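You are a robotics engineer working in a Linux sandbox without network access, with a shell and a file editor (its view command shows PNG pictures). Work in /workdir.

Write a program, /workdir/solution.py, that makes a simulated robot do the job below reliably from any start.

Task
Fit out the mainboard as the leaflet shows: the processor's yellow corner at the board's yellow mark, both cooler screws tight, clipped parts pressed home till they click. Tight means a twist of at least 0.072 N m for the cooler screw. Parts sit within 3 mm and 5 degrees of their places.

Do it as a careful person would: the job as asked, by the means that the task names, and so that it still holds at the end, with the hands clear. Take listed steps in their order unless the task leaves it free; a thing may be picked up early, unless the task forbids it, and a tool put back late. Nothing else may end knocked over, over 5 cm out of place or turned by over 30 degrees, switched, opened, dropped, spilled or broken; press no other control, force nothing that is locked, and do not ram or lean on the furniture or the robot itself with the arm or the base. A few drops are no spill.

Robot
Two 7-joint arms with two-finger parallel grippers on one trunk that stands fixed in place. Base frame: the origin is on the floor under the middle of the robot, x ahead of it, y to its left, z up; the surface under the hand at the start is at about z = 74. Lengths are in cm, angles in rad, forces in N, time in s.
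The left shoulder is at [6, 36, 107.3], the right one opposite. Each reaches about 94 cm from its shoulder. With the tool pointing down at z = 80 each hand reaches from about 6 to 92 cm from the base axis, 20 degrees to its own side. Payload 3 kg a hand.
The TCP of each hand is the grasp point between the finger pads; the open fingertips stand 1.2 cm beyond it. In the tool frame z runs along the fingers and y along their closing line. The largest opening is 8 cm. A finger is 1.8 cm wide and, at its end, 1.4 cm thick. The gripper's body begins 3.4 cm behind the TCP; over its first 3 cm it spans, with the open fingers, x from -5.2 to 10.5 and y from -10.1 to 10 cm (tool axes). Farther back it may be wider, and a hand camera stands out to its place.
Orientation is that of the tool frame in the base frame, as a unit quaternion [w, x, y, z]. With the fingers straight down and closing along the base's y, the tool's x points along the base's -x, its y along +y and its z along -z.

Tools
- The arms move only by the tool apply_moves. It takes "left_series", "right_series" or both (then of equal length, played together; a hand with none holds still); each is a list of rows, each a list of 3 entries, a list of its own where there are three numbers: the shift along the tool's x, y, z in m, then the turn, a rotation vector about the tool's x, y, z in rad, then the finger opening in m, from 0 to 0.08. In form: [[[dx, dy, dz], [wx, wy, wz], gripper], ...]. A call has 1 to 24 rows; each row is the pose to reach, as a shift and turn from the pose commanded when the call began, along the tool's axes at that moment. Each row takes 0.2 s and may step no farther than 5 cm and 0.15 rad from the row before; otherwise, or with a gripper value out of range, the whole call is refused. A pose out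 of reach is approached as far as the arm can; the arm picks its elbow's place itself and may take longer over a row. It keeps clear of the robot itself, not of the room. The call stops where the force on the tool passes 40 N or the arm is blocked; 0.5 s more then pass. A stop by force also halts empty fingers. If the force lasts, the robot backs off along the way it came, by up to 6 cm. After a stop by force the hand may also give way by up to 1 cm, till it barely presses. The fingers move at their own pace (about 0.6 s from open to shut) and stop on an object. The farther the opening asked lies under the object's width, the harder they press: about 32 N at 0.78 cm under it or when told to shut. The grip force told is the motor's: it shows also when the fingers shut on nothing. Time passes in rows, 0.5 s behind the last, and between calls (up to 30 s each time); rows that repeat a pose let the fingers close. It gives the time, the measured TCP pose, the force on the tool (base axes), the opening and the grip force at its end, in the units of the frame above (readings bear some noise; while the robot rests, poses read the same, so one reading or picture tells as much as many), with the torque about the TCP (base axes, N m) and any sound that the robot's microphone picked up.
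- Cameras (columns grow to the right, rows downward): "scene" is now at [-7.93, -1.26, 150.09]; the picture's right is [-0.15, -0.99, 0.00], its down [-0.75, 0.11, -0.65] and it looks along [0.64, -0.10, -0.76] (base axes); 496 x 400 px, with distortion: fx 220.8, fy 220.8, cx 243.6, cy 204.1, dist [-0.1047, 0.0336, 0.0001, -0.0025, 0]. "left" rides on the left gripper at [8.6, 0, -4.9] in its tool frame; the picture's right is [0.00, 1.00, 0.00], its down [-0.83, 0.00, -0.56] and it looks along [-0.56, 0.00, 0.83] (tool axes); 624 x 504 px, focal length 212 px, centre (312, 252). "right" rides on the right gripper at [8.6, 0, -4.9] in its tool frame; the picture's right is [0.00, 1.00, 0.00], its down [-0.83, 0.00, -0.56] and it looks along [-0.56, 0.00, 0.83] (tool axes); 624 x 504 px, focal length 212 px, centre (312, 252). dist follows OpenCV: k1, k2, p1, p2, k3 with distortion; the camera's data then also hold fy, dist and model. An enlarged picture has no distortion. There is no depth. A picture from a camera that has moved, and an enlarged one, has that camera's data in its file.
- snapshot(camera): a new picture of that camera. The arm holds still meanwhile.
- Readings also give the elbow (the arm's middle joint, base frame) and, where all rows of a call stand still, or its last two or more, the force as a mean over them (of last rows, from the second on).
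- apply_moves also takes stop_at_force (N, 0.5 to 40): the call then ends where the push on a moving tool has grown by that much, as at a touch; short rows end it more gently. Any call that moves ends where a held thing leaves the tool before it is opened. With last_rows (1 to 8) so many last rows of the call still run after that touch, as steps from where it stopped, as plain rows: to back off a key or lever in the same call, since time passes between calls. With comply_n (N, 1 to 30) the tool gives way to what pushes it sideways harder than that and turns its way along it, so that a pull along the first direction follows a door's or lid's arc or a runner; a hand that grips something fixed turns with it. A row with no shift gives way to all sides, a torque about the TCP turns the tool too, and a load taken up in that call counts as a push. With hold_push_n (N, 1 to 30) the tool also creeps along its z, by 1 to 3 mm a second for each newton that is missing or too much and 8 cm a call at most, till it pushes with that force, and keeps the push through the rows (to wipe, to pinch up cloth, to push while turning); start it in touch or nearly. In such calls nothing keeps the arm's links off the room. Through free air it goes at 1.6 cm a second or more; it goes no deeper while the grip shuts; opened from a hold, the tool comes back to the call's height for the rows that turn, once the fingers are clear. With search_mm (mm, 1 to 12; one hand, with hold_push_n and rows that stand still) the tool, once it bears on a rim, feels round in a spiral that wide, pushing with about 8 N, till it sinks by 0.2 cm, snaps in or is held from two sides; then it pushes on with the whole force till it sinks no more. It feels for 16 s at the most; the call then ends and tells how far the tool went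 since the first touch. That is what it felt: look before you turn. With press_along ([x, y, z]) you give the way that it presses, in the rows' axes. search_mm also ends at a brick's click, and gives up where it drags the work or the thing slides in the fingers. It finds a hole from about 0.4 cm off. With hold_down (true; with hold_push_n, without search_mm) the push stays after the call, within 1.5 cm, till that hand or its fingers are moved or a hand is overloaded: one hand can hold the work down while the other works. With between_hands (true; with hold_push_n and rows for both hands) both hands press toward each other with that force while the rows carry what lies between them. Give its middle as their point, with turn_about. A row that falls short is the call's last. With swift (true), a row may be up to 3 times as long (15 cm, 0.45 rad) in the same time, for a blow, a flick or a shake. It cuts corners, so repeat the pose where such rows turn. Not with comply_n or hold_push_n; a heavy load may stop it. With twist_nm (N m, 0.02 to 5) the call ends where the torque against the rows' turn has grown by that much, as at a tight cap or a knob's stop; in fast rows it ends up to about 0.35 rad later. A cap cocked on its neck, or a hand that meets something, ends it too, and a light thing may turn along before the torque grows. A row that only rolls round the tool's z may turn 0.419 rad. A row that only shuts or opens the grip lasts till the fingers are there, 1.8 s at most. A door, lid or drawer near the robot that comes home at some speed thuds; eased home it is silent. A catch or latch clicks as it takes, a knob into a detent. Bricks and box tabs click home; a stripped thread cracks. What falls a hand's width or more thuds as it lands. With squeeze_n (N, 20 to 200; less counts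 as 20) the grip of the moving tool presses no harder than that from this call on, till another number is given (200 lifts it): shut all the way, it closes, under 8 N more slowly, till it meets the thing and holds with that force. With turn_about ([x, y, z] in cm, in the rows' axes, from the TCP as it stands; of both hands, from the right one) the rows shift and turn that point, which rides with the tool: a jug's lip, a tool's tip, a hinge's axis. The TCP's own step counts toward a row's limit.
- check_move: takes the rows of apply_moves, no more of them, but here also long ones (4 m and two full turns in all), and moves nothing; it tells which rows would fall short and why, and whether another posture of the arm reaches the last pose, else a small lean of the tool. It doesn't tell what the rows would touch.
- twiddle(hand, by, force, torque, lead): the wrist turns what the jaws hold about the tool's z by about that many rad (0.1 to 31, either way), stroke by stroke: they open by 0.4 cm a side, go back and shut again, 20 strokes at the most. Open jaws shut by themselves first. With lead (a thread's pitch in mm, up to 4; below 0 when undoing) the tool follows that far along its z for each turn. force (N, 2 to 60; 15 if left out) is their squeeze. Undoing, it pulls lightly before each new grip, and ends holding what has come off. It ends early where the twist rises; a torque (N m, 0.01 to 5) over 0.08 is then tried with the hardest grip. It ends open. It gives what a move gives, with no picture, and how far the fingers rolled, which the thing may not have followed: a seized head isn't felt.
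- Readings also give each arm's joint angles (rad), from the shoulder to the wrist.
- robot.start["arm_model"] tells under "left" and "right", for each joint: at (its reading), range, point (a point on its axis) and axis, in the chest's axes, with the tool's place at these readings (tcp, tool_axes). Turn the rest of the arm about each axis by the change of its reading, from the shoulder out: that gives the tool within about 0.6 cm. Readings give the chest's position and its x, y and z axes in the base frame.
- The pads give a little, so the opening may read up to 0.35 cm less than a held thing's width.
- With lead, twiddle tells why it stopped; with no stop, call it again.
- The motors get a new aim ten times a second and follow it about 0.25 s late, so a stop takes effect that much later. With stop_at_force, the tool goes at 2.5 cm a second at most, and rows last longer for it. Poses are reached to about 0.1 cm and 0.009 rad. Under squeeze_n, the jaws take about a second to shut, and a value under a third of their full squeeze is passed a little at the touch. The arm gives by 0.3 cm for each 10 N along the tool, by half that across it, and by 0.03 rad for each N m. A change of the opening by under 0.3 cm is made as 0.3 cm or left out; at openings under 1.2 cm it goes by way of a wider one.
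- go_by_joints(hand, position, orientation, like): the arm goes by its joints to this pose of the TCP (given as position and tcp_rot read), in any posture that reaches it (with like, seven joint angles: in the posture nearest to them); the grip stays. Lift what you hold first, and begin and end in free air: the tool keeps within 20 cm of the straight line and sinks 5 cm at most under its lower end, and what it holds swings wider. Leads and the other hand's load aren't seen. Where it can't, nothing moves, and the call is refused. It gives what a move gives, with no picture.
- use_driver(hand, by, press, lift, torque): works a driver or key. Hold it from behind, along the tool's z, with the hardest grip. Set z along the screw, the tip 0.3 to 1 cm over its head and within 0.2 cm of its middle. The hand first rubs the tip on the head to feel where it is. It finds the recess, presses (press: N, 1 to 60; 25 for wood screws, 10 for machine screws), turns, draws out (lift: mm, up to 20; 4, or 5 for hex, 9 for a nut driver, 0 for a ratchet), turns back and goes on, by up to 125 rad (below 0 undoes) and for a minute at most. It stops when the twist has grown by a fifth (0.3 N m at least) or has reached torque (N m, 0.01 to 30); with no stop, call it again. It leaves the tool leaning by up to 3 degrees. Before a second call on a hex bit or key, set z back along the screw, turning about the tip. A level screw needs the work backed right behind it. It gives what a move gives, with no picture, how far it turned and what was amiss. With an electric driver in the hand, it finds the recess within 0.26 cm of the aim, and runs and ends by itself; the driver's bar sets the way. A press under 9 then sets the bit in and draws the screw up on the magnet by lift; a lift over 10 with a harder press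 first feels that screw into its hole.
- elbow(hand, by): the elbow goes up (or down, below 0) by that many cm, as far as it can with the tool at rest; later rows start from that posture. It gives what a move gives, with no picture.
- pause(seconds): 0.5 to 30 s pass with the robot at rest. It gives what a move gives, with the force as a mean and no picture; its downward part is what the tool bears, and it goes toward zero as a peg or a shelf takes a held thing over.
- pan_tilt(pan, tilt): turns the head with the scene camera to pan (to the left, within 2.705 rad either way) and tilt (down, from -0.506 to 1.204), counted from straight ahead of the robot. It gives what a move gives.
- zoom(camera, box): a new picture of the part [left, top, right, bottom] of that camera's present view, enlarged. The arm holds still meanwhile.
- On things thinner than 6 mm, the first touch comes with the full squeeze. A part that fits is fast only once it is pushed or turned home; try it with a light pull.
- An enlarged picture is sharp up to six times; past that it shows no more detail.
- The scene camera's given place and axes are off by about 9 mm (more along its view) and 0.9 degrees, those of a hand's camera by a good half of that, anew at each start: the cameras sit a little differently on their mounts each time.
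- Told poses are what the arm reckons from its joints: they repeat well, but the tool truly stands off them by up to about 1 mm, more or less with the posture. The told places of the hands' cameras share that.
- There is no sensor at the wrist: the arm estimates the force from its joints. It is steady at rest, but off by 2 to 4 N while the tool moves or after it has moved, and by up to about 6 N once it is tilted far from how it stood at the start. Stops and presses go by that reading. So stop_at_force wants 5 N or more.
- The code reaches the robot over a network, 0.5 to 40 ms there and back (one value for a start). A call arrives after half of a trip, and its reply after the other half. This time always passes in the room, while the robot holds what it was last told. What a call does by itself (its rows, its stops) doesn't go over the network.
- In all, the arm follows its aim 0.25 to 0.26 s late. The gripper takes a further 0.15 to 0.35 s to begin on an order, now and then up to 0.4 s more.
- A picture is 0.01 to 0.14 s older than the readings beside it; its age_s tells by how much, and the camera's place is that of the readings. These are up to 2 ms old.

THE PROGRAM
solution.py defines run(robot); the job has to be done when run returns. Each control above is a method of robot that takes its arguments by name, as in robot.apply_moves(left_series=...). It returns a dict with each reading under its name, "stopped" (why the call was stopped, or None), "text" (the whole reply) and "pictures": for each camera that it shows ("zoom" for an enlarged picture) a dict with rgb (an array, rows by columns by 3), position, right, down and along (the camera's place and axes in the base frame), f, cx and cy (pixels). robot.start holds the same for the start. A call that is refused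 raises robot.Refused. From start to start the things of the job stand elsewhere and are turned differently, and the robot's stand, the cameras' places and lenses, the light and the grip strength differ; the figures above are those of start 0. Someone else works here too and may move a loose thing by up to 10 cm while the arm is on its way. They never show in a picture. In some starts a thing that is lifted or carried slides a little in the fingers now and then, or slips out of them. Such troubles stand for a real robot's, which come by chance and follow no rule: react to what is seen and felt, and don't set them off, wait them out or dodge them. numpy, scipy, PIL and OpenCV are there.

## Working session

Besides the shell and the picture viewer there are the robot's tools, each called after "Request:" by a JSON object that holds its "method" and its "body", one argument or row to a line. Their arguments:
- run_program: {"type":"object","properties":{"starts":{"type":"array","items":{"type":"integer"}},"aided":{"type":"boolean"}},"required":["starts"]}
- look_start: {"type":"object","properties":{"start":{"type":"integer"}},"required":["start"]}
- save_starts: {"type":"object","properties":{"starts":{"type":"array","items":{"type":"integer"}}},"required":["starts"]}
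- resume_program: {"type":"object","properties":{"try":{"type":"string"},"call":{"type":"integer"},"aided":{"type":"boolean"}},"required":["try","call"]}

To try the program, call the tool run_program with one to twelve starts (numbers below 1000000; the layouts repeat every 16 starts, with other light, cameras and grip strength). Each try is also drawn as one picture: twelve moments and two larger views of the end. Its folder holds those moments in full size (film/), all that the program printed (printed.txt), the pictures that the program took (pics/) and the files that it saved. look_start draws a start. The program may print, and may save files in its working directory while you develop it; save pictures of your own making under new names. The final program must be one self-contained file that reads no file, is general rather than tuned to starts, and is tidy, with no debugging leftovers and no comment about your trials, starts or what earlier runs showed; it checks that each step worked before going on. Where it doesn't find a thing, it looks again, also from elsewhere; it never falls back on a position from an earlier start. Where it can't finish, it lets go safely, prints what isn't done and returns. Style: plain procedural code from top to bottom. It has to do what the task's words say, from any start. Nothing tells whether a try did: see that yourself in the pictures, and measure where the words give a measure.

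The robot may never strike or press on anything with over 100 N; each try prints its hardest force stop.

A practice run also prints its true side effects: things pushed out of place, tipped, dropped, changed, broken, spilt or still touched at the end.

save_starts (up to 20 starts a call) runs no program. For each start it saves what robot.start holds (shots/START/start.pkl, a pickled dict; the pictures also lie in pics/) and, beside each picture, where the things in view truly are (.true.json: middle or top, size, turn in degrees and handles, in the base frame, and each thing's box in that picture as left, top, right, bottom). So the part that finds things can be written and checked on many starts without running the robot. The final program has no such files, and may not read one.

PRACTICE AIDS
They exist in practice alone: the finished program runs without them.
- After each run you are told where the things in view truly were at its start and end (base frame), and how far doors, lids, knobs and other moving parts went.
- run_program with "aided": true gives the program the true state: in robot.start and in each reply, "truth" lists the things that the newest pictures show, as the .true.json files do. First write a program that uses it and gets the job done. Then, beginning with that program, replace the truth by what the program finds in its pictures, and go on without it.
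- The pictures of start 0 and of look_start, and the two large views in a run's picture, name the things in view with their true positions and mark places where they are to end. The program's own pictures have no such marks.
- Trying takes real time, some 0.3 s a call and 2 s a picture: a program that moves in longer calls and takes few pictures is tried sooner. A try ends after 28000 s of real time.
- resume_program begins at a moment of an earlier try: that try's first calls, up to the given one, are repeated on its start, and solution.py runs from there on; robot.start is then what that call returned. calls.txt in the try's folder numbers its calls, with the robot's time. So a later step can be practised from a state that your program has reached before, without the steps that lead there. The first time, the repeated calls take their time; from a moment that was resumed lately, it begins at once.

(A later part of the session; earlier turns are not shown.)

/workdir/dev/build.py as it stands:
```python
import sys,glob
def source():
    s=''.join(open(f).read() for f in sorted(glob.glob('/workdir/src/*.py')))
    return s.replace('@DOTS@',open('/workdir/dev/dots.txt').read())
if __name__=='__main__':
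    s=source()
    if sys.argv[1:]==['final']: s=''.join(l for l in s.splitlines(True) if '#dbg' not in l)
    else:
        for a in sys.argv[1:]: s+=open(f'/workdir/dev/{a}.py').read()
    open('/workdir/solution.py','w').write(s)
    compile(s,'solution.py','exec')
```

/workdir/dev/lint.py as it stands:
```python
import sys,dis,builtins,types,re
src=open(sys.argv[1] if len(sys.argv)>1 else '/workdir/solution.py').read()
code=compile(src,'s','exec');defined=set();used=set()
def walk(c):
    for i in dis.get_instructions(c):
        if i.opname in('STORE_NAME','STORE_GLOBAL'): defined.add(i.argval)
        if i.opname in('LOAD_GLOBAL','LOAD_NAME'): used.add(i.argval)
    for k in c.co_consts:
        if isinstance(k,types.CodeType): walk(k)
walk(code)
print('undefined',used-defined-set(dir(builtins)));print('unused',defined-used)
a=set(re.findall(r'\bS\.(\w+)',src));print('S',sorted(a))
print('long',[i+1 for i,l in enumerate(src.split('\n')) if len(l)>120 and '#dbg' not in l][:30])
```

```bash
cd /workdir && python3 dev/build.py final && python3 dev/lint.py; cp solution.py dev/final_057.py; wc solution.py
```

```text
undefined set()
unused {'__qualname__', '__module__', 'run', '__firstlineno__', '__doc__', '__static_attributes__'}
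S ['aim', 'arms', 'balance', 'before', 'chest', 'doubt', 'held', 'idle', 'in_stand', 'lost', 'models', 'mount', 'opening', 'origin', 'plain', 'random', 'reading', 'rejected', 'resting', 'robot', 'seats', 'sounds', 'table_edge', 'things', 'tight', 'tried']
long []
  2681  16637 130215 solution.py
```

Request:
{"method": "run_program", "body": {
  "starts": [336,337,338,339,340,341,345,361]
}}

```text
start 336: the program ran to its end; ended at 1225 s after 828 calls; force stops 0; side effects: none; picture: runs/057_start336/film.png
truly, at the start (base frame, cm): bare mainboard middle [58.6, -14.3, 76.1], turned 173.0 degrees; processor middle [49.0, 10.0, 75.7], turned -98.0 degrees; socket frame middle [48.8, 25.1, 74.4], turned 145.0 degrees; processor cooler middle [77.3, 13.7, 75.8], turned 142.0 degrees; tall regulator heat sink middle [58.9, 24.4, 75.1], turned 93.0 degrees; low regulator heat sink middle [58.6, 15.9, 74.7], turned 134.0 degrees; chipset heat sink middle [50.0, 34.4, 74.6], turned -69.0 degrees; drive heat sink middle [65.2, 15.9, 74.5], turned -102.0 degrees; cooler screw middle [58.1, 9.4, 74.4], turned 166.0 degrees; cooler screw middle [48.7, 1.4, 74.4], turned -116.0 degrees; cooler fan middle [73.0, 31.4, 74.7], turned 85.0 degrees; memory stick middle [48.7, -44.0, 76.3], turned -171.0 degrees; memory stick middle [53.0, -43.4, 76.3], turned -171.0 degrees; video card middle [64.0, -52.2, 75.6], turned -22.0 degrees; network card middle [59.1, -43.0, 77.6], turned -81.0 degrees; processor rest middle [49.0, 10.0, 74.7], turned -98.0 degrees
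truly, at the end (base frame, cm): bare mainboard middle [58.6, -14.3, 76.1], turned 173.0 degrees; processor middle [59.5, -18.4, 76.1], turned 173.0 degrees; socket frame middle [59.5, -18.5, 76.0], turned 173.0 degrees; processor cooler middle [59.5, -18.5, 78.1], turned 173.0 degrees; tall regulator heat sink middle [66.6, -19.7, 76.9], turned 173.0 degrees; low regulator heat sink middle [58.9, -23.2, 76.5], turned -7.0 degrees; chipset heat sink middle [51.5, -6.6, 76.4], turned -7.0 degrees; drive heat sink middle [62.3, -13.4, 76.3], turned -7.0 degrees; cooler screw middle [64.2, -19.0, 76.6], turned -136.0 degrees; cooler screw middle [54.8, -17.9, 76.6], turned 56.0 degrees; cooler fan middle [59.5, -18.5, 80.1], turned 83.0 degrees; memory stick middle [51.7, -16.3, 77.6], turned 173.0 degrees; memory stick middle [49.3, -16.0, 77.6], turned 173.0 degrees; video card middle [60.7, -9.2, 79.2], turned 173.0 degrees; network card middle [65.1, -5.6, 78.8], turned 173.0 degrees; card holder middle [59.1, -43.4, 75.4], turned -81.0 degrees
truly, parts that move: way bar (green end pushed in: it drives in; red: o slides from -5 (shut) to 5 (open) mm: 5 at the start, 5 to 5 on the way, 5 at the end
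All parts are fitted and both screws are tight.

start 337: the program ran to its end; ended at 3076 s after 1947 calls; force stops 1, the hardest at 40 N; side effects: none; picture: runs/057_start337/film.png
truly, at the start (base frame, cm): bare mainboard middle [58.8, -0.1, 76.1], turned 86.0 degrees; processor middle [47.0, 18.7, 75.7], turned -103.0 degrees; socket frame middle [51.2, 41.6, 74.4], turned -92.0 degrees; processor cooler middle [69.2, 34.4, 75.8], turned -98.0 degrees; tall regulator heat sink middle [54.9, 51.5, 75.1], turned -6.0 degrees; low regulator heat sink middle [53.5, 28.8, 74.7], turned -72.0 degrees; chipset heat sink middle [66.8, 45.5, 74.6], turned -90.0 degrees; drive heat sink middle [45.3, 29.3, 74.5], turned -134.0 degrees; cooler fan middle [78.4, 21.5, 74.7], turned -105.0 degrees; memory stick middle [46.8, -24.0, 76.3], turned -180.0 degrees; memory stick middle [51.2, -24.0, 76.3], turned -180.0 degrees; video card middle [71.6, -22.3, 75.5], turned -142.0 degrees; network card middle [57.2, -24.5, 77.6], turned -90.0 degrees; processor rest middle [47.0, 18.7, 74.7], turned -103.0 degrees; screw block middle [60.3, 19.5, 74.7], turned 0.0 degrees; card holder middle [57.2, -25.0, 75.4], turned -90.0 degrees
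truly, at the end (base frame, cm): bare mainboard middle [58.8, 0.0, 76.1], turned 87.0 degrees; processor middle [54.7, -1.2, 76.1], turned 87.0 degrees; socket frame middle [54.7, -1.2, 76.0], turned 177.0 degrees; processor cooler middle [54.7, -1.2, 78.1], turned 87.0 degrees; tall regulator heat sink middle [53.9, -8.4, 76.9], turned -93.0 degrees; low regulator heat sink middle [49.9, -0.9, 76.5], turned -93.0 degrees; chipset heat sink middle [66.0, 7.6, 76.4], turned 87.0 degrees; drive heat sink middle [60.0, -3.7, 76.3], turned -93.0 degrees; cooler screw middle [54.9, 3.5, 76.6], turned -32.0 degrees; cooler fan middle [54.7, -1.2, 80.1], turned 87.0 degrees; memory stick middle [56.3, 6.7, 77.6], turned 87.0 degrees; memory stick middle [56.5, 9.1, 77.6], turned 87.0 degrees; video card middle [64.0, -1.8, 79.2], turned 87.0 degrees; network card middle [67.9, -5.9, 78.8], turned 87.0 degrees; electric cross screwdriver middle [78.0, -45.4, 89.9], turned -88.0 degrees; way bar (green end pushed in: it drives in; red: o middle [77.6, -45.3, 84.8], slid to 0.5 (shut -0.5, open 0.5)
truly, parts that move: way bar (green end pushed in: it drives in; red: o slides from -5 (shut) to 5 (open) mm: 5 at the start, 5 to 5 on the way, 5 at the end; electric cross screwdriver shaft turns from 0 (shut) to 360 (open) degrees: -4623.5 at the start, -4623.5 to -4623.5 on the way, -4623.5 at the end
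Trying again: the memory 1 has slipped out of the fingers
Trying again: the memory 1 is no longer where it was
Trying again: the memory 1 is no longer where it was
Trying again: the memory 1 is no longer where it was
Trying again: the memory 1 is no longer where it was
Trying again: the fingers met something
Trying again: the fingers met something
Trying again: the fingers met something
Trying again: the memory 1 is no longer where it was
Trying again: the fingers met something
Trying again: the memory 1 is no longer where it was
Trying again: the memory 1 has slipped out of the fingers
Trying again: there is no place for the memory 1
All parts are fitted and both screws are tight.

start 338: the program ran to its end; ended at 1191 s after 804 calls; force stops 0; side effects: none; picture: runs/057_start338/film.png
truly, at the start (base frame, cm): bare mainboard middle [51.8, -10.0, 76.1], turned -90.0 degrees; processor middle [38.4, 10.9, 75.7], turned -90.0 degrees; socket frame middle [35.2, -2.4, 74.4], turned -53.0 degrees; processor cooler middle [59.8, 18.2, 75.8], turned -87.0 degrees; tall regulator heat sink middle [46.3, 17.4, 75.1], turned -160.0 degrees; low regulator heat sink middle [67.0, 0.2, 74.7], turned -76.0 degrees; chipset heat sink middle [70.9, 25.7, 74.6], turned -65.0 degrees; drive heat sink middle [46.3, 35.8, 74.5], turned 36.0 degrees; cooler screw middle [38.3, 3.9, 74.4], turned -114.0 degrees; cooler screw middle [53.2, 15.2, 74.4], turned -102.0 degrees; cooler fan middle [37.1, 23.3, 74.7], turned 34.0 degrees; memory stick middle [36.2, -40.0, 76.3], turned -164.0 degrees; memory stick middle [40.4, -38.7, 76.3], turned -164.0 degrees; video card middle [62.0, -27.7, 75.4], turned -14.0 degrees; network card middle [46.3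, -37.5, 77.6], turned -73.0 degrees; screw block middle [50.3, 9.5, 74.7], turned 0.0 degrees
truly, at the end (base frame, cm): bare mainboard middle [51.8, -10.0, 76.1], turned -90.0 degrees; socket frame middle [55.8, -8.6, 76.0], turned 0.0 degrees; processor cooler middle [55.8, -8.6, 78.1], turned -90.0 degrees; tall regulator heat sink middle [56.2, -1.4, 76.9], turned -90.0 degrees; low regulator heat sink middle [60.6, -8.6, 76.5], turned -90.0 degrees; chipset heat sink middle [45.0, -18.0, 76.4], turned -90.0 degrees; drive heat sink middle [50.4, -6.4, 76.3], turned -90.0 degrees; cooler screw middle [55.8, -3.9, 76.6], turned 141.0 degrees; cooler fan middle [55.8, -8.6, 80.1], turned -90.0 degrees; memory stick middle [54.6, -16.6, 77.6], turned -90.0 degrees; memory stick middle [54.6, -19.0, 77.6], turned -90.0 degrees; video card middle [46.4, -8.5, 79.2], turned -90.0 degrees; network card middle [42.4, -4.6, 78.8], turned -90.0 degrees; cross screwdriver middle [68.5, -46.0, 84.1], turned -52.0 degrees; electric cross screwdriver middle [73.8, -52.3, 89.9], turned -52.0 degrees; way bar (green end pushed in: it drives in; red: o middle [73.3, -52.8, 84.9], slid to 0.5 (shut -0.5, open 0.5)
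truly, parts that move: way bar (green end pushed in: it drives in; red: o slides from -5 (shut) to 5 (open) mm: 5 at the start, 5 to 5 on the way, 5 at the end
All parts are fitted and both screws are tight.

start 339: the program ran to its end; ended at 1361 s after 917 calls; force stops 0; side effects: none; picture: runs/057_start339/film.png
truly, at the start (base frame, cm): bare mainboard middle [51.9, -14.4, 76.1], turned 1.0 degrees; processor middle [42.2, 8.2, 75.7], turned -100.0 degrees; socket frame middle [52.7, 17.6, 74.4], turned -77.0 degrees; processor cooler middle [72.5, 8.0, 75.8], turned -72.0 degrees; tall regulator heat sink middle [47.9, 36.4, 75.1], turned 63.0 degrees; low regulator heat sink middle [66.7, 22.9, 74.7], turned -32.0 degrees; chipset heat sink middle [39.9, 21.2, 74.6], turned 83.0 degrees; drive heat sink middle [72.7, -15.4, 74.5], turned -84.0 degrees; cooler screw middle [61.1, 11.5, 74.4], turned 6.0 degrees; cooler screw middle [44.4, 1.4, 74.4], turned -96.0 degrees; cooler fan middle [89.4, 14.9, 74.7], turned -86.0 degrees; memory stick middle [42.2, -45.3, 76.3], turned -166.0 degrees; memory stick middle [46.5, -44.2, 76.3], turned -166.0 degrees; video card middle [66.9, -34.7, 75.4], turned -37.0 degrees; network card middle [52.4, -43.2, 77.6], turned -76.0 degrees; screw block middle [55.3, 4.5, 74.7], turned 0.0 degrees
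truly, at the end (base frame, cm): bare mainboard middle [51.9, -14.4, 76.1], turned 1.0 degrees; socket frame middle [50.4, -10.4, 76.0], turned -180.0 degrees; processor cooler middle [50.4, -10.4, 78.1], turned 0.0 degrees; tall regulator heat sink middle [43.2, -10.1, 76.9], turned 0.0 degrees; low regulator heat sink middle [50.4, -5.6, 76.5], turned -179.0 degrees; chipset heat sink middle [59.9, -21.1, 76.4], turned 1.0 degrees; drive heat sink middle [48.3, -15.8, 76.3], turned -179.0 degrees; cooler screw middle [55.1, -10.4, 76.6], turned -63.0 degrees; cooler screw middle [45.7, -10.5, 76.6], turned 49.0 degrees; cooler fan middle [50.4, -10.4, 80.1], turned 91.0 degrees; memory stick middle [58.4, -11.5, 77.6], turned 1.0 degrees; memory stick middle [60.8, -11.5, 77.6], turned 1.0 degrees; video card middle [50.4, -19.8, 79.2], turned 1.0 degrees; network card middle [46.5, -23.8, 78.8], turned 1.0 degrees; electric cross screwdriver middle [74.6, -58.2, 89.9], turned -85.0 degrees; cross screwdriver middle [74.0, -49.9, 84.1], turned -85.0 degrees
Trying again: the frame is no longer where it was
Trying again: the low sink has slipped out of the fingers
Trying again: the cooler has slipped out of the fingers
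All parts are fitted and both screws are tight.

start 340: the program ran to its end; ended at 1499 s after 984 calls; force stops 0; side effects: none; picture: runs/057_start340/film.png
truly, at the start (base frame, cm): bare mainboard middle [47.3, -16.4, 76.1], turned -89.0 degrees; processor middle [44.7, 3.3, 75.7], turned -87.0 degrees; socket frame middle [42.3, 14.6, 74.4], turned -63.0 degrees; processor cooler middle [71.6, 11.5, 75.8], turned 102.0 degrees; tall regulator heat sink middle [62.0, 22.9, 75.1], turned -126.0 degrees; low regulator heat sink middle [64.5, -11.7, 74.7], turned -1.0 degrees; chipset heat sink middle [53.1, 14.6, 74.6], turned -95.0 degrees; drive heat sink middle [53.2, 25.6, 74.5], turned 32.0 degrees; cooler screw middle [64.5, 1.3, 74.4], turned 151.0 degrees; cooler screw middle [61.3, -2.7, 74.4], turned 108.0 degrees; cooler fan middle [76.1, 22.7, 74.7], turned 14.0 degrees; memory stick middle [41.1, -46.6, 76.3], turned -160.0 degrees; memory stick middle [45.2, -45.1, 76.3], turned -160.0 degrees; video card middle [67.6, -22.4, 75.1], turned 88.0 degrees; network card middle [51.0, -43.5, 77.6], turned -70.0 degrees; electric cross screwdriver middle [72.2, -58.4, 89.9], turned -106.0 degrees
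truly, at the end (base frame, cm): bare mainboard middle [47.3, -16.4, 76.1], turned -89.0 degrees; processor middle [51.3, -15.0, 76.1], turned -89.0 degrees; socket frame middle [51.3, -15.0, 76.0], turned -179.0 degrees; processor cooler middle [51.3, -14.9, 78.1], turned 91.0 degrees; tall regulator heat sink middle [51.6, -7.7, 76.9], turned 91.0 degrees; low regulator heat sink middle [56.1, -14.9, 76.5], turned 91.0 degrees; chipset heat sink middle [40.6, -24.5, 76.4], turned -89.0 degrees; drive heat sink middle [45.8, -12.8, 76.3], turned -89.0 degrees; cooler screw middle [51.4, -19.6, 76.6], turned -26.0 degrees; cooler screw middle [51.2, -10.2, 76.6], turned 142.0 degrees; cooler fan middle [51.3, -14.9, 80.1], turned -89.0 degrees; memory stick middle [50.2, -23.0, 77.6], turned -89.0 degrees; memory stick middle [50.2, -25.4, 77.6], turned -89.0 degrees; video card middle [41.9, -15.0, 79.2], turned -89.0 degrees; network card middle [37.8, -11.1, 78.8], turned -89.0 degrees; electric cross screwdriver middle [72.1, -58.4, 89.9], turned -107.0 degrees
Trying again: the frame has slipped out of the fingers
Trying again: the screw 1 has slipped out of the fingers
Trying again: the screw 1 cannot be passed to the other hand
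Trying again: the fan has slipped out of the fingers
Trying again: the memory 2 has slipped out of the fingers
All parts are fitted and both screws are tight.

start 341: the program ran to its end; ended at 1082 s after 760 calls; force stops 0; side effects: none; picture: runs/057_start341/film.png
truly, at the start (base frame, cm): bare mainboard middle [55.7, -10.1, 76.1], turned 4.0 degrees; processor middle [44.9, 7.0, 75.7], turned -81.0 degrees; socket frame middle [45.0, 21.2, 74.4], turned -138.0 degrees; processor cooler middle [73.7, 11.1, 75.8], turned -107.0 degrees; tall regulator heat sink middle [54.3, 20.3, 75.1], turned -86.0 degrees; low regulator heat sink middle [76.9, -4.8, 74.7], turned 18.0 degrees; chipset heat sink middle [56.4, 39.6, 74.6], turned -96.0 degrees; drive heat sink middle [72.6, 33.7, 74.5], turned 76.0 degrees; cooler screw middle [53.9, 6.5, 75.5], turned -71.0 degrees; cooler screw middle [56.3, 16.2, 74.4], turned 82.0 degrees; cooler fan middle [56.7, 30.2, 74.7], turned -37.0 degrees; memory stick middle [47.8, -34.6, 76.3], turned 165.0 degrees; memory stick middle [52.1, -35.7, 76.3], turned 165.0 degrees; video card middle [61.1, -42.9, 77.0], turned 76.0 degrees; network card middle [57.7, -37.7, 77.6], turned -105.0 degrees; screw block middle [55.6, 7.1, 74.7], turned 19.0 degrees
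truly, at the end (base frame, cm): bare mainboard middle [55.6, -10.0, 76.1], turned 4.0 degrees; processor middle [53.9, -6.1, 76.1], turned 4.0 degrees; socket frame middle [53.9, -6.1, 76.0], turned 4.0 degrees; processor cooler middle [53.9, -6.2, 78.1], turned 4.0 degrees; tall regulator heat sink middle [46.7, -6.3, 76.9], turned 4.0 degrees; low regulator heat sink middle [53.6, -1.3, 76.5], turned -176.0 degrees; chipset heat sink middle [64.1, -16.2, 76.4], turned 4.0 degrees; drive heat sink middle [52.1, -11.7, 76.3], turned -176.0 degrees; cooler screw middle [49.2, -6.5, 76.6], turned 2.0 degrees; cooler screw middle [58.6, -5.8, 76.6], turned 47.0 degrees; cooler fan middle [53.9, -6.2, 80.1], turned 94.0 degrees; memory stick middle [62.0, -6.8, 77.6], turned 4.0 degrees; memory stick middle [64.4, -6.6, 77.6], turned 4.0 degrees; video card middle [54.5, -15.5, 79.2], turned 4.0 degrees; network card middle [50.9, -19.8, 78.8], turned 4.0 degrees; card holder middle [57.6, -38.2, 75.4], turned -105.0 degrees
truly, parts that move: way bar (green end pushed in: it drives in; red: o slides from -5 (shut) to 5 (open) mm: 5 at the start, 5 to 5 on the way, 5 at the end
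All parts are fitted and both screws are tight.

start 345: the program ran to its end; ended at 1460 s after 979 calls; force stops 0; side effects: none; picture: runs/057_start345/film.png
truly, at the start (base frame, cm): bare mainboard middle [73.0, -0.8, 76.1], turned -90.0 degrees; processor middle [61.5, 27.1, 75.7], turned -78.0 degrees; socket frame middle [55.8, -11.0, 74.4], turned -61.0 degrees; processor cooler middle [81.9, 39.5, 75.8], turned -87.0 degrees; tall regulator heat sink middle [57.2, 16.8, 75.1], turned -136.0 degrees; low regulator heat sink middle [78.2, 51.8, 74.7], turned 176.0 degrees; chipset heat sink middle [64.9, 42.5, 74.6], turned 45.0 degrees; drive heat sink middle [56.6, 8.6, 74.5], turned 132.0 degrees; cooler screw middle [73.6, 14.8, 74.4], turned -155.0 degrees; cooler screw middle [79.6, 30.8, 74.4], turned 127.0 degrees; cooler fan middle [93.0, 36.7, 74.7], turned -149.0 degrees; memory stick middle [63.3, -25.9, 76.3], turned 166.0 degrees; memory stick middle [67.6, -27.0, 76.3], turned 166.0 degrees; video card middle [75.6, -38.8, 75.7], turned 152.0 degrees; network card middle [73.2, -29.0, 77.6], turned -104.0 degrees; card holder middle [73.2, -29.4, 75.4], turned -104.0 degrees
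truly, at the end (base frame, cm): bare mainboard middle [73.0, -0.8, 76.1], turned -90.0 degrees; processor middle [77.0, 0.5, 76.1], turned -90.0 degrees; socket frame middle [77.0, 0.5, 76.0], turned 0.0 degrees; processor cooler middle [76.9, 0.5, 78.1], turned -90.0 degrees; tall regulator heat sink middle [77.4, 7.8, 76.9], turned -90.0 degrees; low regulator heat sink middle [81.8, 0.5, 76.5], turned -90.0 degrees; chipset heat sink middle [66.1, -8.8, 76.4], turned 90.0 degrees; drive heat sink middle [71.6, 2.8, 76.3], turned 90.0 degrees; cooler screw middle [77.0, 5.3, 76.6], turned -51.0 degrees; cooler fan middle [76.9, 0.5, 80.1], turned 180.0 degrees; memory stick middle [75.7, -7.4, 77.6], turned -90.0 degrees; memory stick middle [75.7, -9.8, 77.6], turned -90.0 degrees; video card middle [67.6, 0.7, 79.2], turned -90.0 degrees; network card middle [63.6, 4.6, 78.8], turned -90.0 degrees; processor rest middle [61.4, 27.1, 74.7], turned -79.0 degrees
truly, parts that move: way bar (green end pushed in: it drives in; red: o slides from -5 (shut) to 5 (open) mm: 5 at the start, 5 to 5 on the way, 5 at the end
Trying again: the low sink has slipped out of the fingers
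Trying again: the tall sink has slipped out of the fingers
Trying again: the screw 1 has slipped out of the fingers
All parts are fitted and both screws are tight.

start 361: the program ran to its end; ended at 1886 s after 1201 calls; force stops 0; side effects: none; picture: runs/057_start361/film.png
truly, at the start (base frame, cm): bare mainboard middle [73.0, -0.8, 76.1], turned -90.0 degrees; processor middle [61.5, 27.1, 75.7], turned -78.0 degrees; socket frame middle [55.8, -11.0, 74.4], turned -61.0 degrees; processor cooler middle [81.9, 39.5, 75.8], turned -87.0 degrees; tall regulator heat sink middle [57.2, 16.8, 75.1], turned -136.0 degrees; low regulator heat sink middle [78.2, 51.8, 74.7], turned 176.0 degrees; chipset heat sink middle [64.9, 42.5, 74.6], turned 45.0 degrees; drive heat sink middle [56.6, 8.6, 74.5], turned 132.0 degrees; cooler fan middle [93.0, 36.7, 74.7], turned -149.0 degrees; memory stick middle [63.3, -25.9, 76.3], turned 166.0 degrees; memory stick middle [67.6, -27.0, 76.3], turned 166.0 degrees; video card middle [75.6, -38.8, 75.7], turned 152.0 degrees; network card middle [73.2, -29.0, 77.6], turned -104.0 degrees; processor rest middle [61.5, 27.1, 74.7], turned -78.0 degrees; screw block middle [70.3, 19.5, 74.7], turned 0.0 degrees; card holder middle [73.2, -29.4, 75.4], turned -104.0 degrees
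truly, at the end (base frame, cm): bare mainboard middle [73.0, -0.8, 76.1], turned -90.0 degrees; processor middle [77.0, 0.6, 76.1], turned -90.0 degrees; socket frame middle [77.0, 0.6, 76.0], turned 0.0 degrees; processor cooler middle [77.0, 0.5, 78.1], turned -91.0 degrees; tall regulator heat sink middle [77.4, 7.7, 76.9], turned -90.0 degrees; low regulator heat sink middle [81.8, 0.5, 76.5], turned 90.0 degrees; chipset heat sink middle [66.2, -8.8, 76.4], turned 90.0 degrees; drive heat sink middle [71.6, 2.8, 76.3], turned 90.0 degrees; cooler screw middle [77.0, 5.3, 76.6], turned -47.0 degrees; cooler fan middle [77.0, 0.5, 80.1], turned 90.0 degrees; memory stick middle [75.8, -7.4, 77.6], turned -90.0 degrees; memory stick middle [75.8, -9.8, 77.6], turned -90.0 degrees; video card middle [67.6, 0.7, 79.2], turned -90.0 degrees; network card middle [63.6, 4.6, 78.8], turned -90.0 degrees; processor rest middle [61.5, 27.1, 74.7], turned -78.0 degrees
truly, parts that move: way bar (green end pushed in: it drives in; red: o slides from -5 (shut) to 5 (open) mm: 5 at the start, 5 to 5 on the way, 5 at the end; electric cross screwdriver shaft turns from 0 (shut) to 360 (open) degrees: -0 at the start, -4643.2 to -0 on the way, -4643.2 at the end
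Trying again: the processor has slipped out of the fingers
Trying again: the drive sink has slipped out of the fingers
Trying again: the cooler has slipped out of the fingers
Trying again: the fingers did not get hold of the screw 1
Trying again: the fingers did not get hold of the screw 1
Trying again: the fingers did not get hold of the screw 1
Trying again: the video card has slipped out of the fingers
All parts are fitted and both screws are tight.
```

```bash
cd /workdir; cat dev/chk.py; ls runs/057_start337 runs/057_start337/film; cmp solution.py dev/final_057.py && echo same
```

```text
import re,sys,numpy as np
# expected middles in the board frame (x,y,z abs), turn modulo
E={'processor':([(-1.4,4)],76.1,360,0),'socket frame':([(-1.4,4)],76.0,90,0),'processor cooler':([(-1.4,4)],78.1,180,0),
'tall regulator heat sink':([(-8.6,4.4)],76.9,180,0),'low regulator heat sink':([(-1.4,8.8)],76.5,180,0),'chipset heat sink':([(8,-6.8)],76.4,180,0),
'drive heat sink':([(-3.6,-1.4)],76.3,180,0),'cooler screw':([(3.3,4),(-6.1,4)],76.6,1,0),'cooler fan':([(-1.4,4)],80.1,90,0),
'memory stick':([(6.6,2.8),(9,2.8)],77.6,360,0),'video card':([(-1.47,-5.33)],79.2,360,0),'network card':([(-5.43,-9.4)],78.8,360,0)}
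for line in open(sys.argv[1]):
    if not line.strip(): continue
    tag,rest=line.split(':',1)
    T=[(n.strip(),np.array(eval(p)),float(y)) for n,p,y in re.findall(r'([a-z ]+) middle (\[[^\]]*\]), turned (-?[\d.]+)',rest)]
    b=[t for t in T if t[0]=='bare mainboard'][0];a=np.radians(b[2]);R=np.array([[np.cos(a),np.sin(a)],[-np.sin(a),np.cos(a)]])
    w=[]
    for n,p,y in T:
        if n in E:
            q=R@(p-b[1])[:2];s,z,m,_=E[n]
            w.append((round(min(np.linalg.norm(q-np.array(x)) for x in s),2),round(p[2]-z,1),round((y-b[2]+m/2)%m-m/2,0) if m>1 else 0,n))
    print(tag,len(w),'worst xy',max(w)[::3],'dz',max(abs(x[1]) for x in w),'turn',max(abs(x[2]) for x in w))
runs/057_start337:
calls.txt
film
film.png
pics
printed.txt
solution.py

runs/057_start337/film:
00_0s.png
01_68s.png
02_169s.png
03_260s.png
04_493s.png
05_750s.png
06_1028s.png
07_1266s.png
08_1741s.png
09_2148s.png
10_2788s.png
11_3076s.png
same
```

View /workdir/runs/057_start337/film.png

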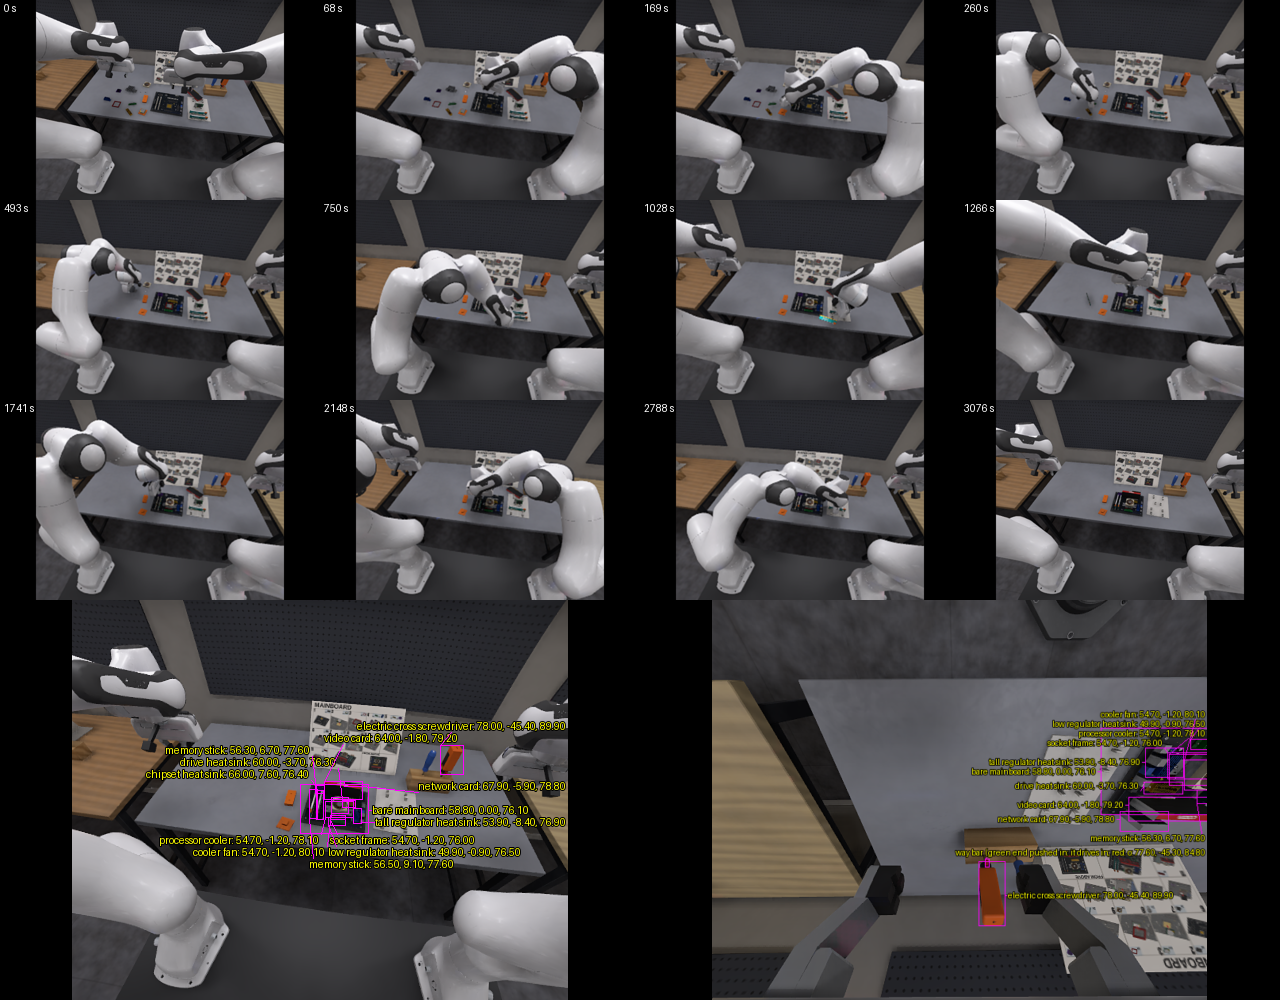

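```bash
cd /workdir && cat > /tmp/e57.txt <<'EOF'
336: bare mainboard middle [58.6, -14.3, 76.1], turned 173.0 degrees; processor middle [59.5, -18.4, 76.1], turned 173.0 degrees; socket frame middle [59.5, -18.5, 76.0], turned 173.0 degrees; processor cooler middle [59.5, -18.5, 78.1], turned 173.0 degrees; tall regulator heat sink middle [66.6, -19.7, 76.9], turned 173.0 degrees; low regulator heat sink middle [58.9, -23.2, 76.5], turned -7.0 degrees; chipset heat sink middle [51.5, -6.6, 76.4], turned -7.0 degrees; drive heat sink middle [62.3, -13.4, 76.3], turned -7.0 degrees; cooler screw middle [64.2, -19.0, 76.6], turned -136.0 degrees; cooler screw middle [54.8, -17.9, 76.6], turned 56.0 degrees; cooler fan middle [59.5, -18.5, 80.1], turned 83.0 degrees; memory stick middle [51.7, -16.3, 77.6], turned 173.0 degrees; memory stick middle [49.3, -16.0, 77.6], turned 173.0 degrees; video card middle [60.7, -9.2, 79.2], turned 173.0 degrees; network card middle [65.1, -5.6, 78.8], turned 173.0 degrees
337: bare mainboard middle [58.8, 0.0, 76.1], turned 87.0 degrees; processor middle [54.7, -1.2, 76.1], turned 87.0 degrees; socket frame middle [54.7, -1.2, 76.0], turned 177.0 degrees; processor cooler middle [54.7, -1.2, 78.1], turned 87.0 degrees; tall regulator heat sink middle [53.9, -8.4, 76.9], turned -93.0 degrees; low regulator heat sink middle [49.9, -0.9, 76.5], turned -93.0 degrees; chipset heat sink middle [66.0, 7.6, 76.4], turned 87.0 degrees; drive heat sink middle [60.0, -3.7, 76.3], turned -93.0 degrees; cooler screw middle [54.9, 3.5, 76.6], turned -32.0 degrees; cooler fan middle [54.7, -1.2, 80.1], turned 87.0 degrees; memory stick middle [56.3, 6.7, 77.6], turned 87.0 degrees; memory stick middle [56.5, 9.1, 77.6], turned 87.0 degrees; video card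 middle [64.0, -1.8, 79.2], turned 87.0 degrees; network card middle [67.9, -5.9, 78.8], turned 87.0 degrees
338: bare mainboard middle [51.8, -10.0, 76.1], turned -90.0 degrees; socket frame middle [55.8, -8.6, 76.0], turned 0.0 degrees; processor cooler middle [55.8, -8.6, 78.1], turned -90.0 degrees; tall regulator heat sink middle [56.2, -1.4, 76.9], turned -90.0 degrees; low regulator heat sink middle [60.6, -8.6, 76.5], turned -90.0 degrees; chipset heat sink middle [45.0, -18.0, 76.4], turned -90.0 degrees; drive heat sink middle [50.4, -6.4, 76.3], turned -90.0 degrees; cooler screw middle [55.8, -3.9, 76.6], turned 141.0 degrees; cooler fan middle [55.8, -8.6, 80.1], turned -90.0 degrees; memory stick middle [54.6, -16.6, 77.6], turned -90.0 degrees; memory stick middle [54.6, -19.0, 77.6], turned -90.0 degrees; video card middle [46.4, -8.5, 79.2], turned -90.0 degrees; network card middle [42.4, -4.6, 78.8], turned -90.0 degrees
339: bare mainboard middle [51.9, -14.4, 76.1], turned 1.0 degrees; socket frame middle [50.4, -10.4, 76.0], turned -180.0 degrees; processor cooler middle [50.4, -10.4, 78.1], turned 0.0 degrees; tall regulator heat sink middle [43.2, -10.1, 76.9], turned 0.0 degrees; low regulator heat sink middle [50.4, -5.6, 76.5], turned -179.0 degrees; chipset heat sink middle [59.9, -21.1, 76.4], turned 1.0 degrees; drive heat sink middle [48.3, -15.8, 76.3], turned -179.0 degrees; cooler screw middle [55.1, -10.4, 76.6], turned -63.0 degrees; cooler screw middle [45.7, -10.5, 76.6], turned 49.0 degrees; cooler fan middle [50.4, -10.4, 80.1], turned 91.0 degrees; memory stick middle [58.4, -11.5, 77.6], turned 1.0 degrees; memory stick middle [60.8, -11.5, 77.6], turned 1.0 degrees; video card middle [50.4, -19.8, 79.2], turned 1.0 degrees; network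 card middle [46.5, -23.8, 78.8], turned 1.0 degrees
340: bare mainboard middle [47.3, -16.4, 76.1], turned -89.0 degrees; processor middle [51.3, -15.0, 76.1], turned -89.0 degrees; socket frame middle [51.3, -15.0, 76.0], turned -179.0 degrees; processor cooler middle [51.3, -14.9, 78.1], turned 91.0 degrees; tall regulator heat sink middle [51.6, -7.7, 76.9], turned 91.0 degrees; low regulator heat sink middle [56.1, -14.9, 76.5], turned 91.0 degrees; chipset heat sink middle [40.6, -24.5, 76.4], turned -89.0 degrees; drive heat sink middle [45.8, -12.8, 76.3], turned -89.0 degrees; cooler screw middle [51.4, -19.6, 76.6], turned -26.0 degrees; cooler screw middle [51.2, -10.2, 76.6], turned 142.0 degrees; cooler fan middle [51.3, -14.9, 80.1], turned -89.0 degrees; memory stick middle [50.2, -23.0, 77.6], turned -89.0 degrees; memory stick middle [50.2, -25.4, 77.6], turned -89.0 degrees; video card middle [41.9, -15.0, 79.2], turned -89.0 degrees; network card middle [37.8, -11.1, 78.8], turned -89.0 degrees
341: bare mainboard middle [55.6, -10.0, 76.1], turned 4.0 degrees; processor middle [53.9, -6.1, 76.1], turned 4.0 degrees; socket frame middle [53.9, -6.1, 76.0], turned 4.0 degrees; processor cooler middle [53.9, -6.2, 78.1], turned 4.0 degrees; tall regulator heat sink middle [46.7, -6.3, 76.9], turned 4.0 degrees; low regulator heat sink middle [53.6, -1.3, 76.5], turned -176.0 degrees; chipset heat sink middle [64.1, -16.2, 76.4], turned 4.0 degrees; drive heat sink middle [52.1, -11.7, 76.3], turned -176.0 degrees; cooler screw middle [49.2, -6.5, 76.6], turned 2.0 degrees; cooler screw middle [58.6, -5.8, 76.6], turned 47.0 degrees; cooler fan middle [53.9, -6.2, 80.1], turned 94.0 degrees; memory stick middle [62.0, -6.8, 77.6], turned 4.0 degrees; memory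 stick middle [64.4, -6.6, 77.6], turned 4.0 degrees; video card middle [54.5, -15.5, 79.2], turned 4.0 degrees; network card middle [50.9, -19.8, 78.8], turned 4.0 degrees
345: bare mainboard middle [73.0, -0.8, 76.1], turned -90.0 degrees; processor middle [77.0, 0.5, 76.1], turned -90.0 degrees; socket frame middle [77.0, 0.5, 76.0], turned 0.0 degrees; processor cooler middle [76.9, 0.5, 78.1], turned -90.0 degrees; tall regulator heat sink middle [77.4, 7.8, 76.9], turned -90.0 degrees; low regulator heat sink middle [81.8, 0.5, 76.5], turned -90.0 degrees; chipset heat sink middle [66.1, -8.8, 76.4], turned 90.0 degrees; drive heat sink middle [71.6, 2.8, 76.3], turned 90.0 degrees; cooler screw middle [77.0, 5.3, 76.6], turned -51.0 degrees; cooler fan middle [76.9, 0.5, 80.1], turned 180.0 degrees; memory stick middle [75.7, -7.4, 77.6], turned -90.0 degrees; memory stick middle [75.7, -9.8, 77.6], turned -90.0 degrees; video card middle [67.6, 0.7, 79.2], turned -90.0 degrees; network card middle [63.6, 4.6, 78.8], turned -90.0 degrees
361: bare mainboard middle [73.0, -0.8, 76.1], turned -90.0 degrees; processor middle [77.0, 0.6, 76.1], turned -90.0 degrees; socket frame middle [77.0, 0.6, 76.0], turned 0.0 degrees; processor cooler middle [77.0, 0.5, 78.1], turned -91.0 degrees; tall regulator heat sink middle [77.4, 7.7, 76.9], turned -90.0 degrees; low regulator heat sink middle [81.8, 0.5, 76.5], turned 90.0 degrees; chipset heat sink middle [66.2, -8.8, 76.4], turned 90.0 degrees; drive heat sink middle [71.6, 2.8, 76.3], turned 90.0 degrees; cooler screw middle [77.0, 5.3, 76.6], turned -47.0 degrees; cooler fan middle [77.0, 0.5, 80.1], turned 90.0 degrees; memory stick middle [75.8, -7.4, 77.6], turned -90.0 degrees; memory stick middle [75.8, -9.8, 77.6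], turned -90.0 degrees; video card middle [67.6, 0.7, 79.2], turned -90.0 degrees; network card middle [63.6, 4.6, 78.8], turned -90.0 degrees
EOF
python3 dev/chk.py /tmp/e57.txt; for s in 336 337 338 339 340 341 345 361; do echo "$s: clicks $(grep -ci click runs/057_start$s/calls.txt) driver $(grep -c use_driver runs/057_start$s/calls.txt)"; done; head -5 runs/057_start337/calls.txt | cut -c1-250; grep -n use_driver runs/057_start337/calls.txt | cut -c1-400
```

```text
336 14 worst xy (np.float64(0.07), 'drive heat sink') dz 0.0 turn 0.0
337 13 worst xy (np.float64(0.08), 'cooler screw') dz 0.0 turn 0.0
338 12 worst xy (np.float64(0.08), 'video card') dz 0.0 turn 0.0
339 13 worst xy (np.float64(0.16), 'network card') dz 0.0 turn 1.0
340 14 worst xy (np.float64(0.08), 'memory stick') dz 0.0 turn 0.0
341 14 worst xy (np.float64(0.1), 'processor cooler') dz 0.0 turn 0.0
345 13 worst xy (np.float64(0.14), 'processor cooler') dz 0.0 turn 0.0
361 13 worst xy (np.float64(0.1), 'tall regulator heat sink') dz 0.0 turn 1.0
336: clicks 0 driver 0
337: clicks 0 driver 0
338: clicks 0 driver 0
339: clicks 0 driver 0
340: clicks 0 driver 0
341: clicks 0 driver 0
345: clicks 0 driver 0
361: clicks 0 driver 0
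1 2.2 s apply_moves
2 5.3 s apply_moves
3 5.3 s zoom
4 7.5 s apply_moves
5 7.5 s zoom
```

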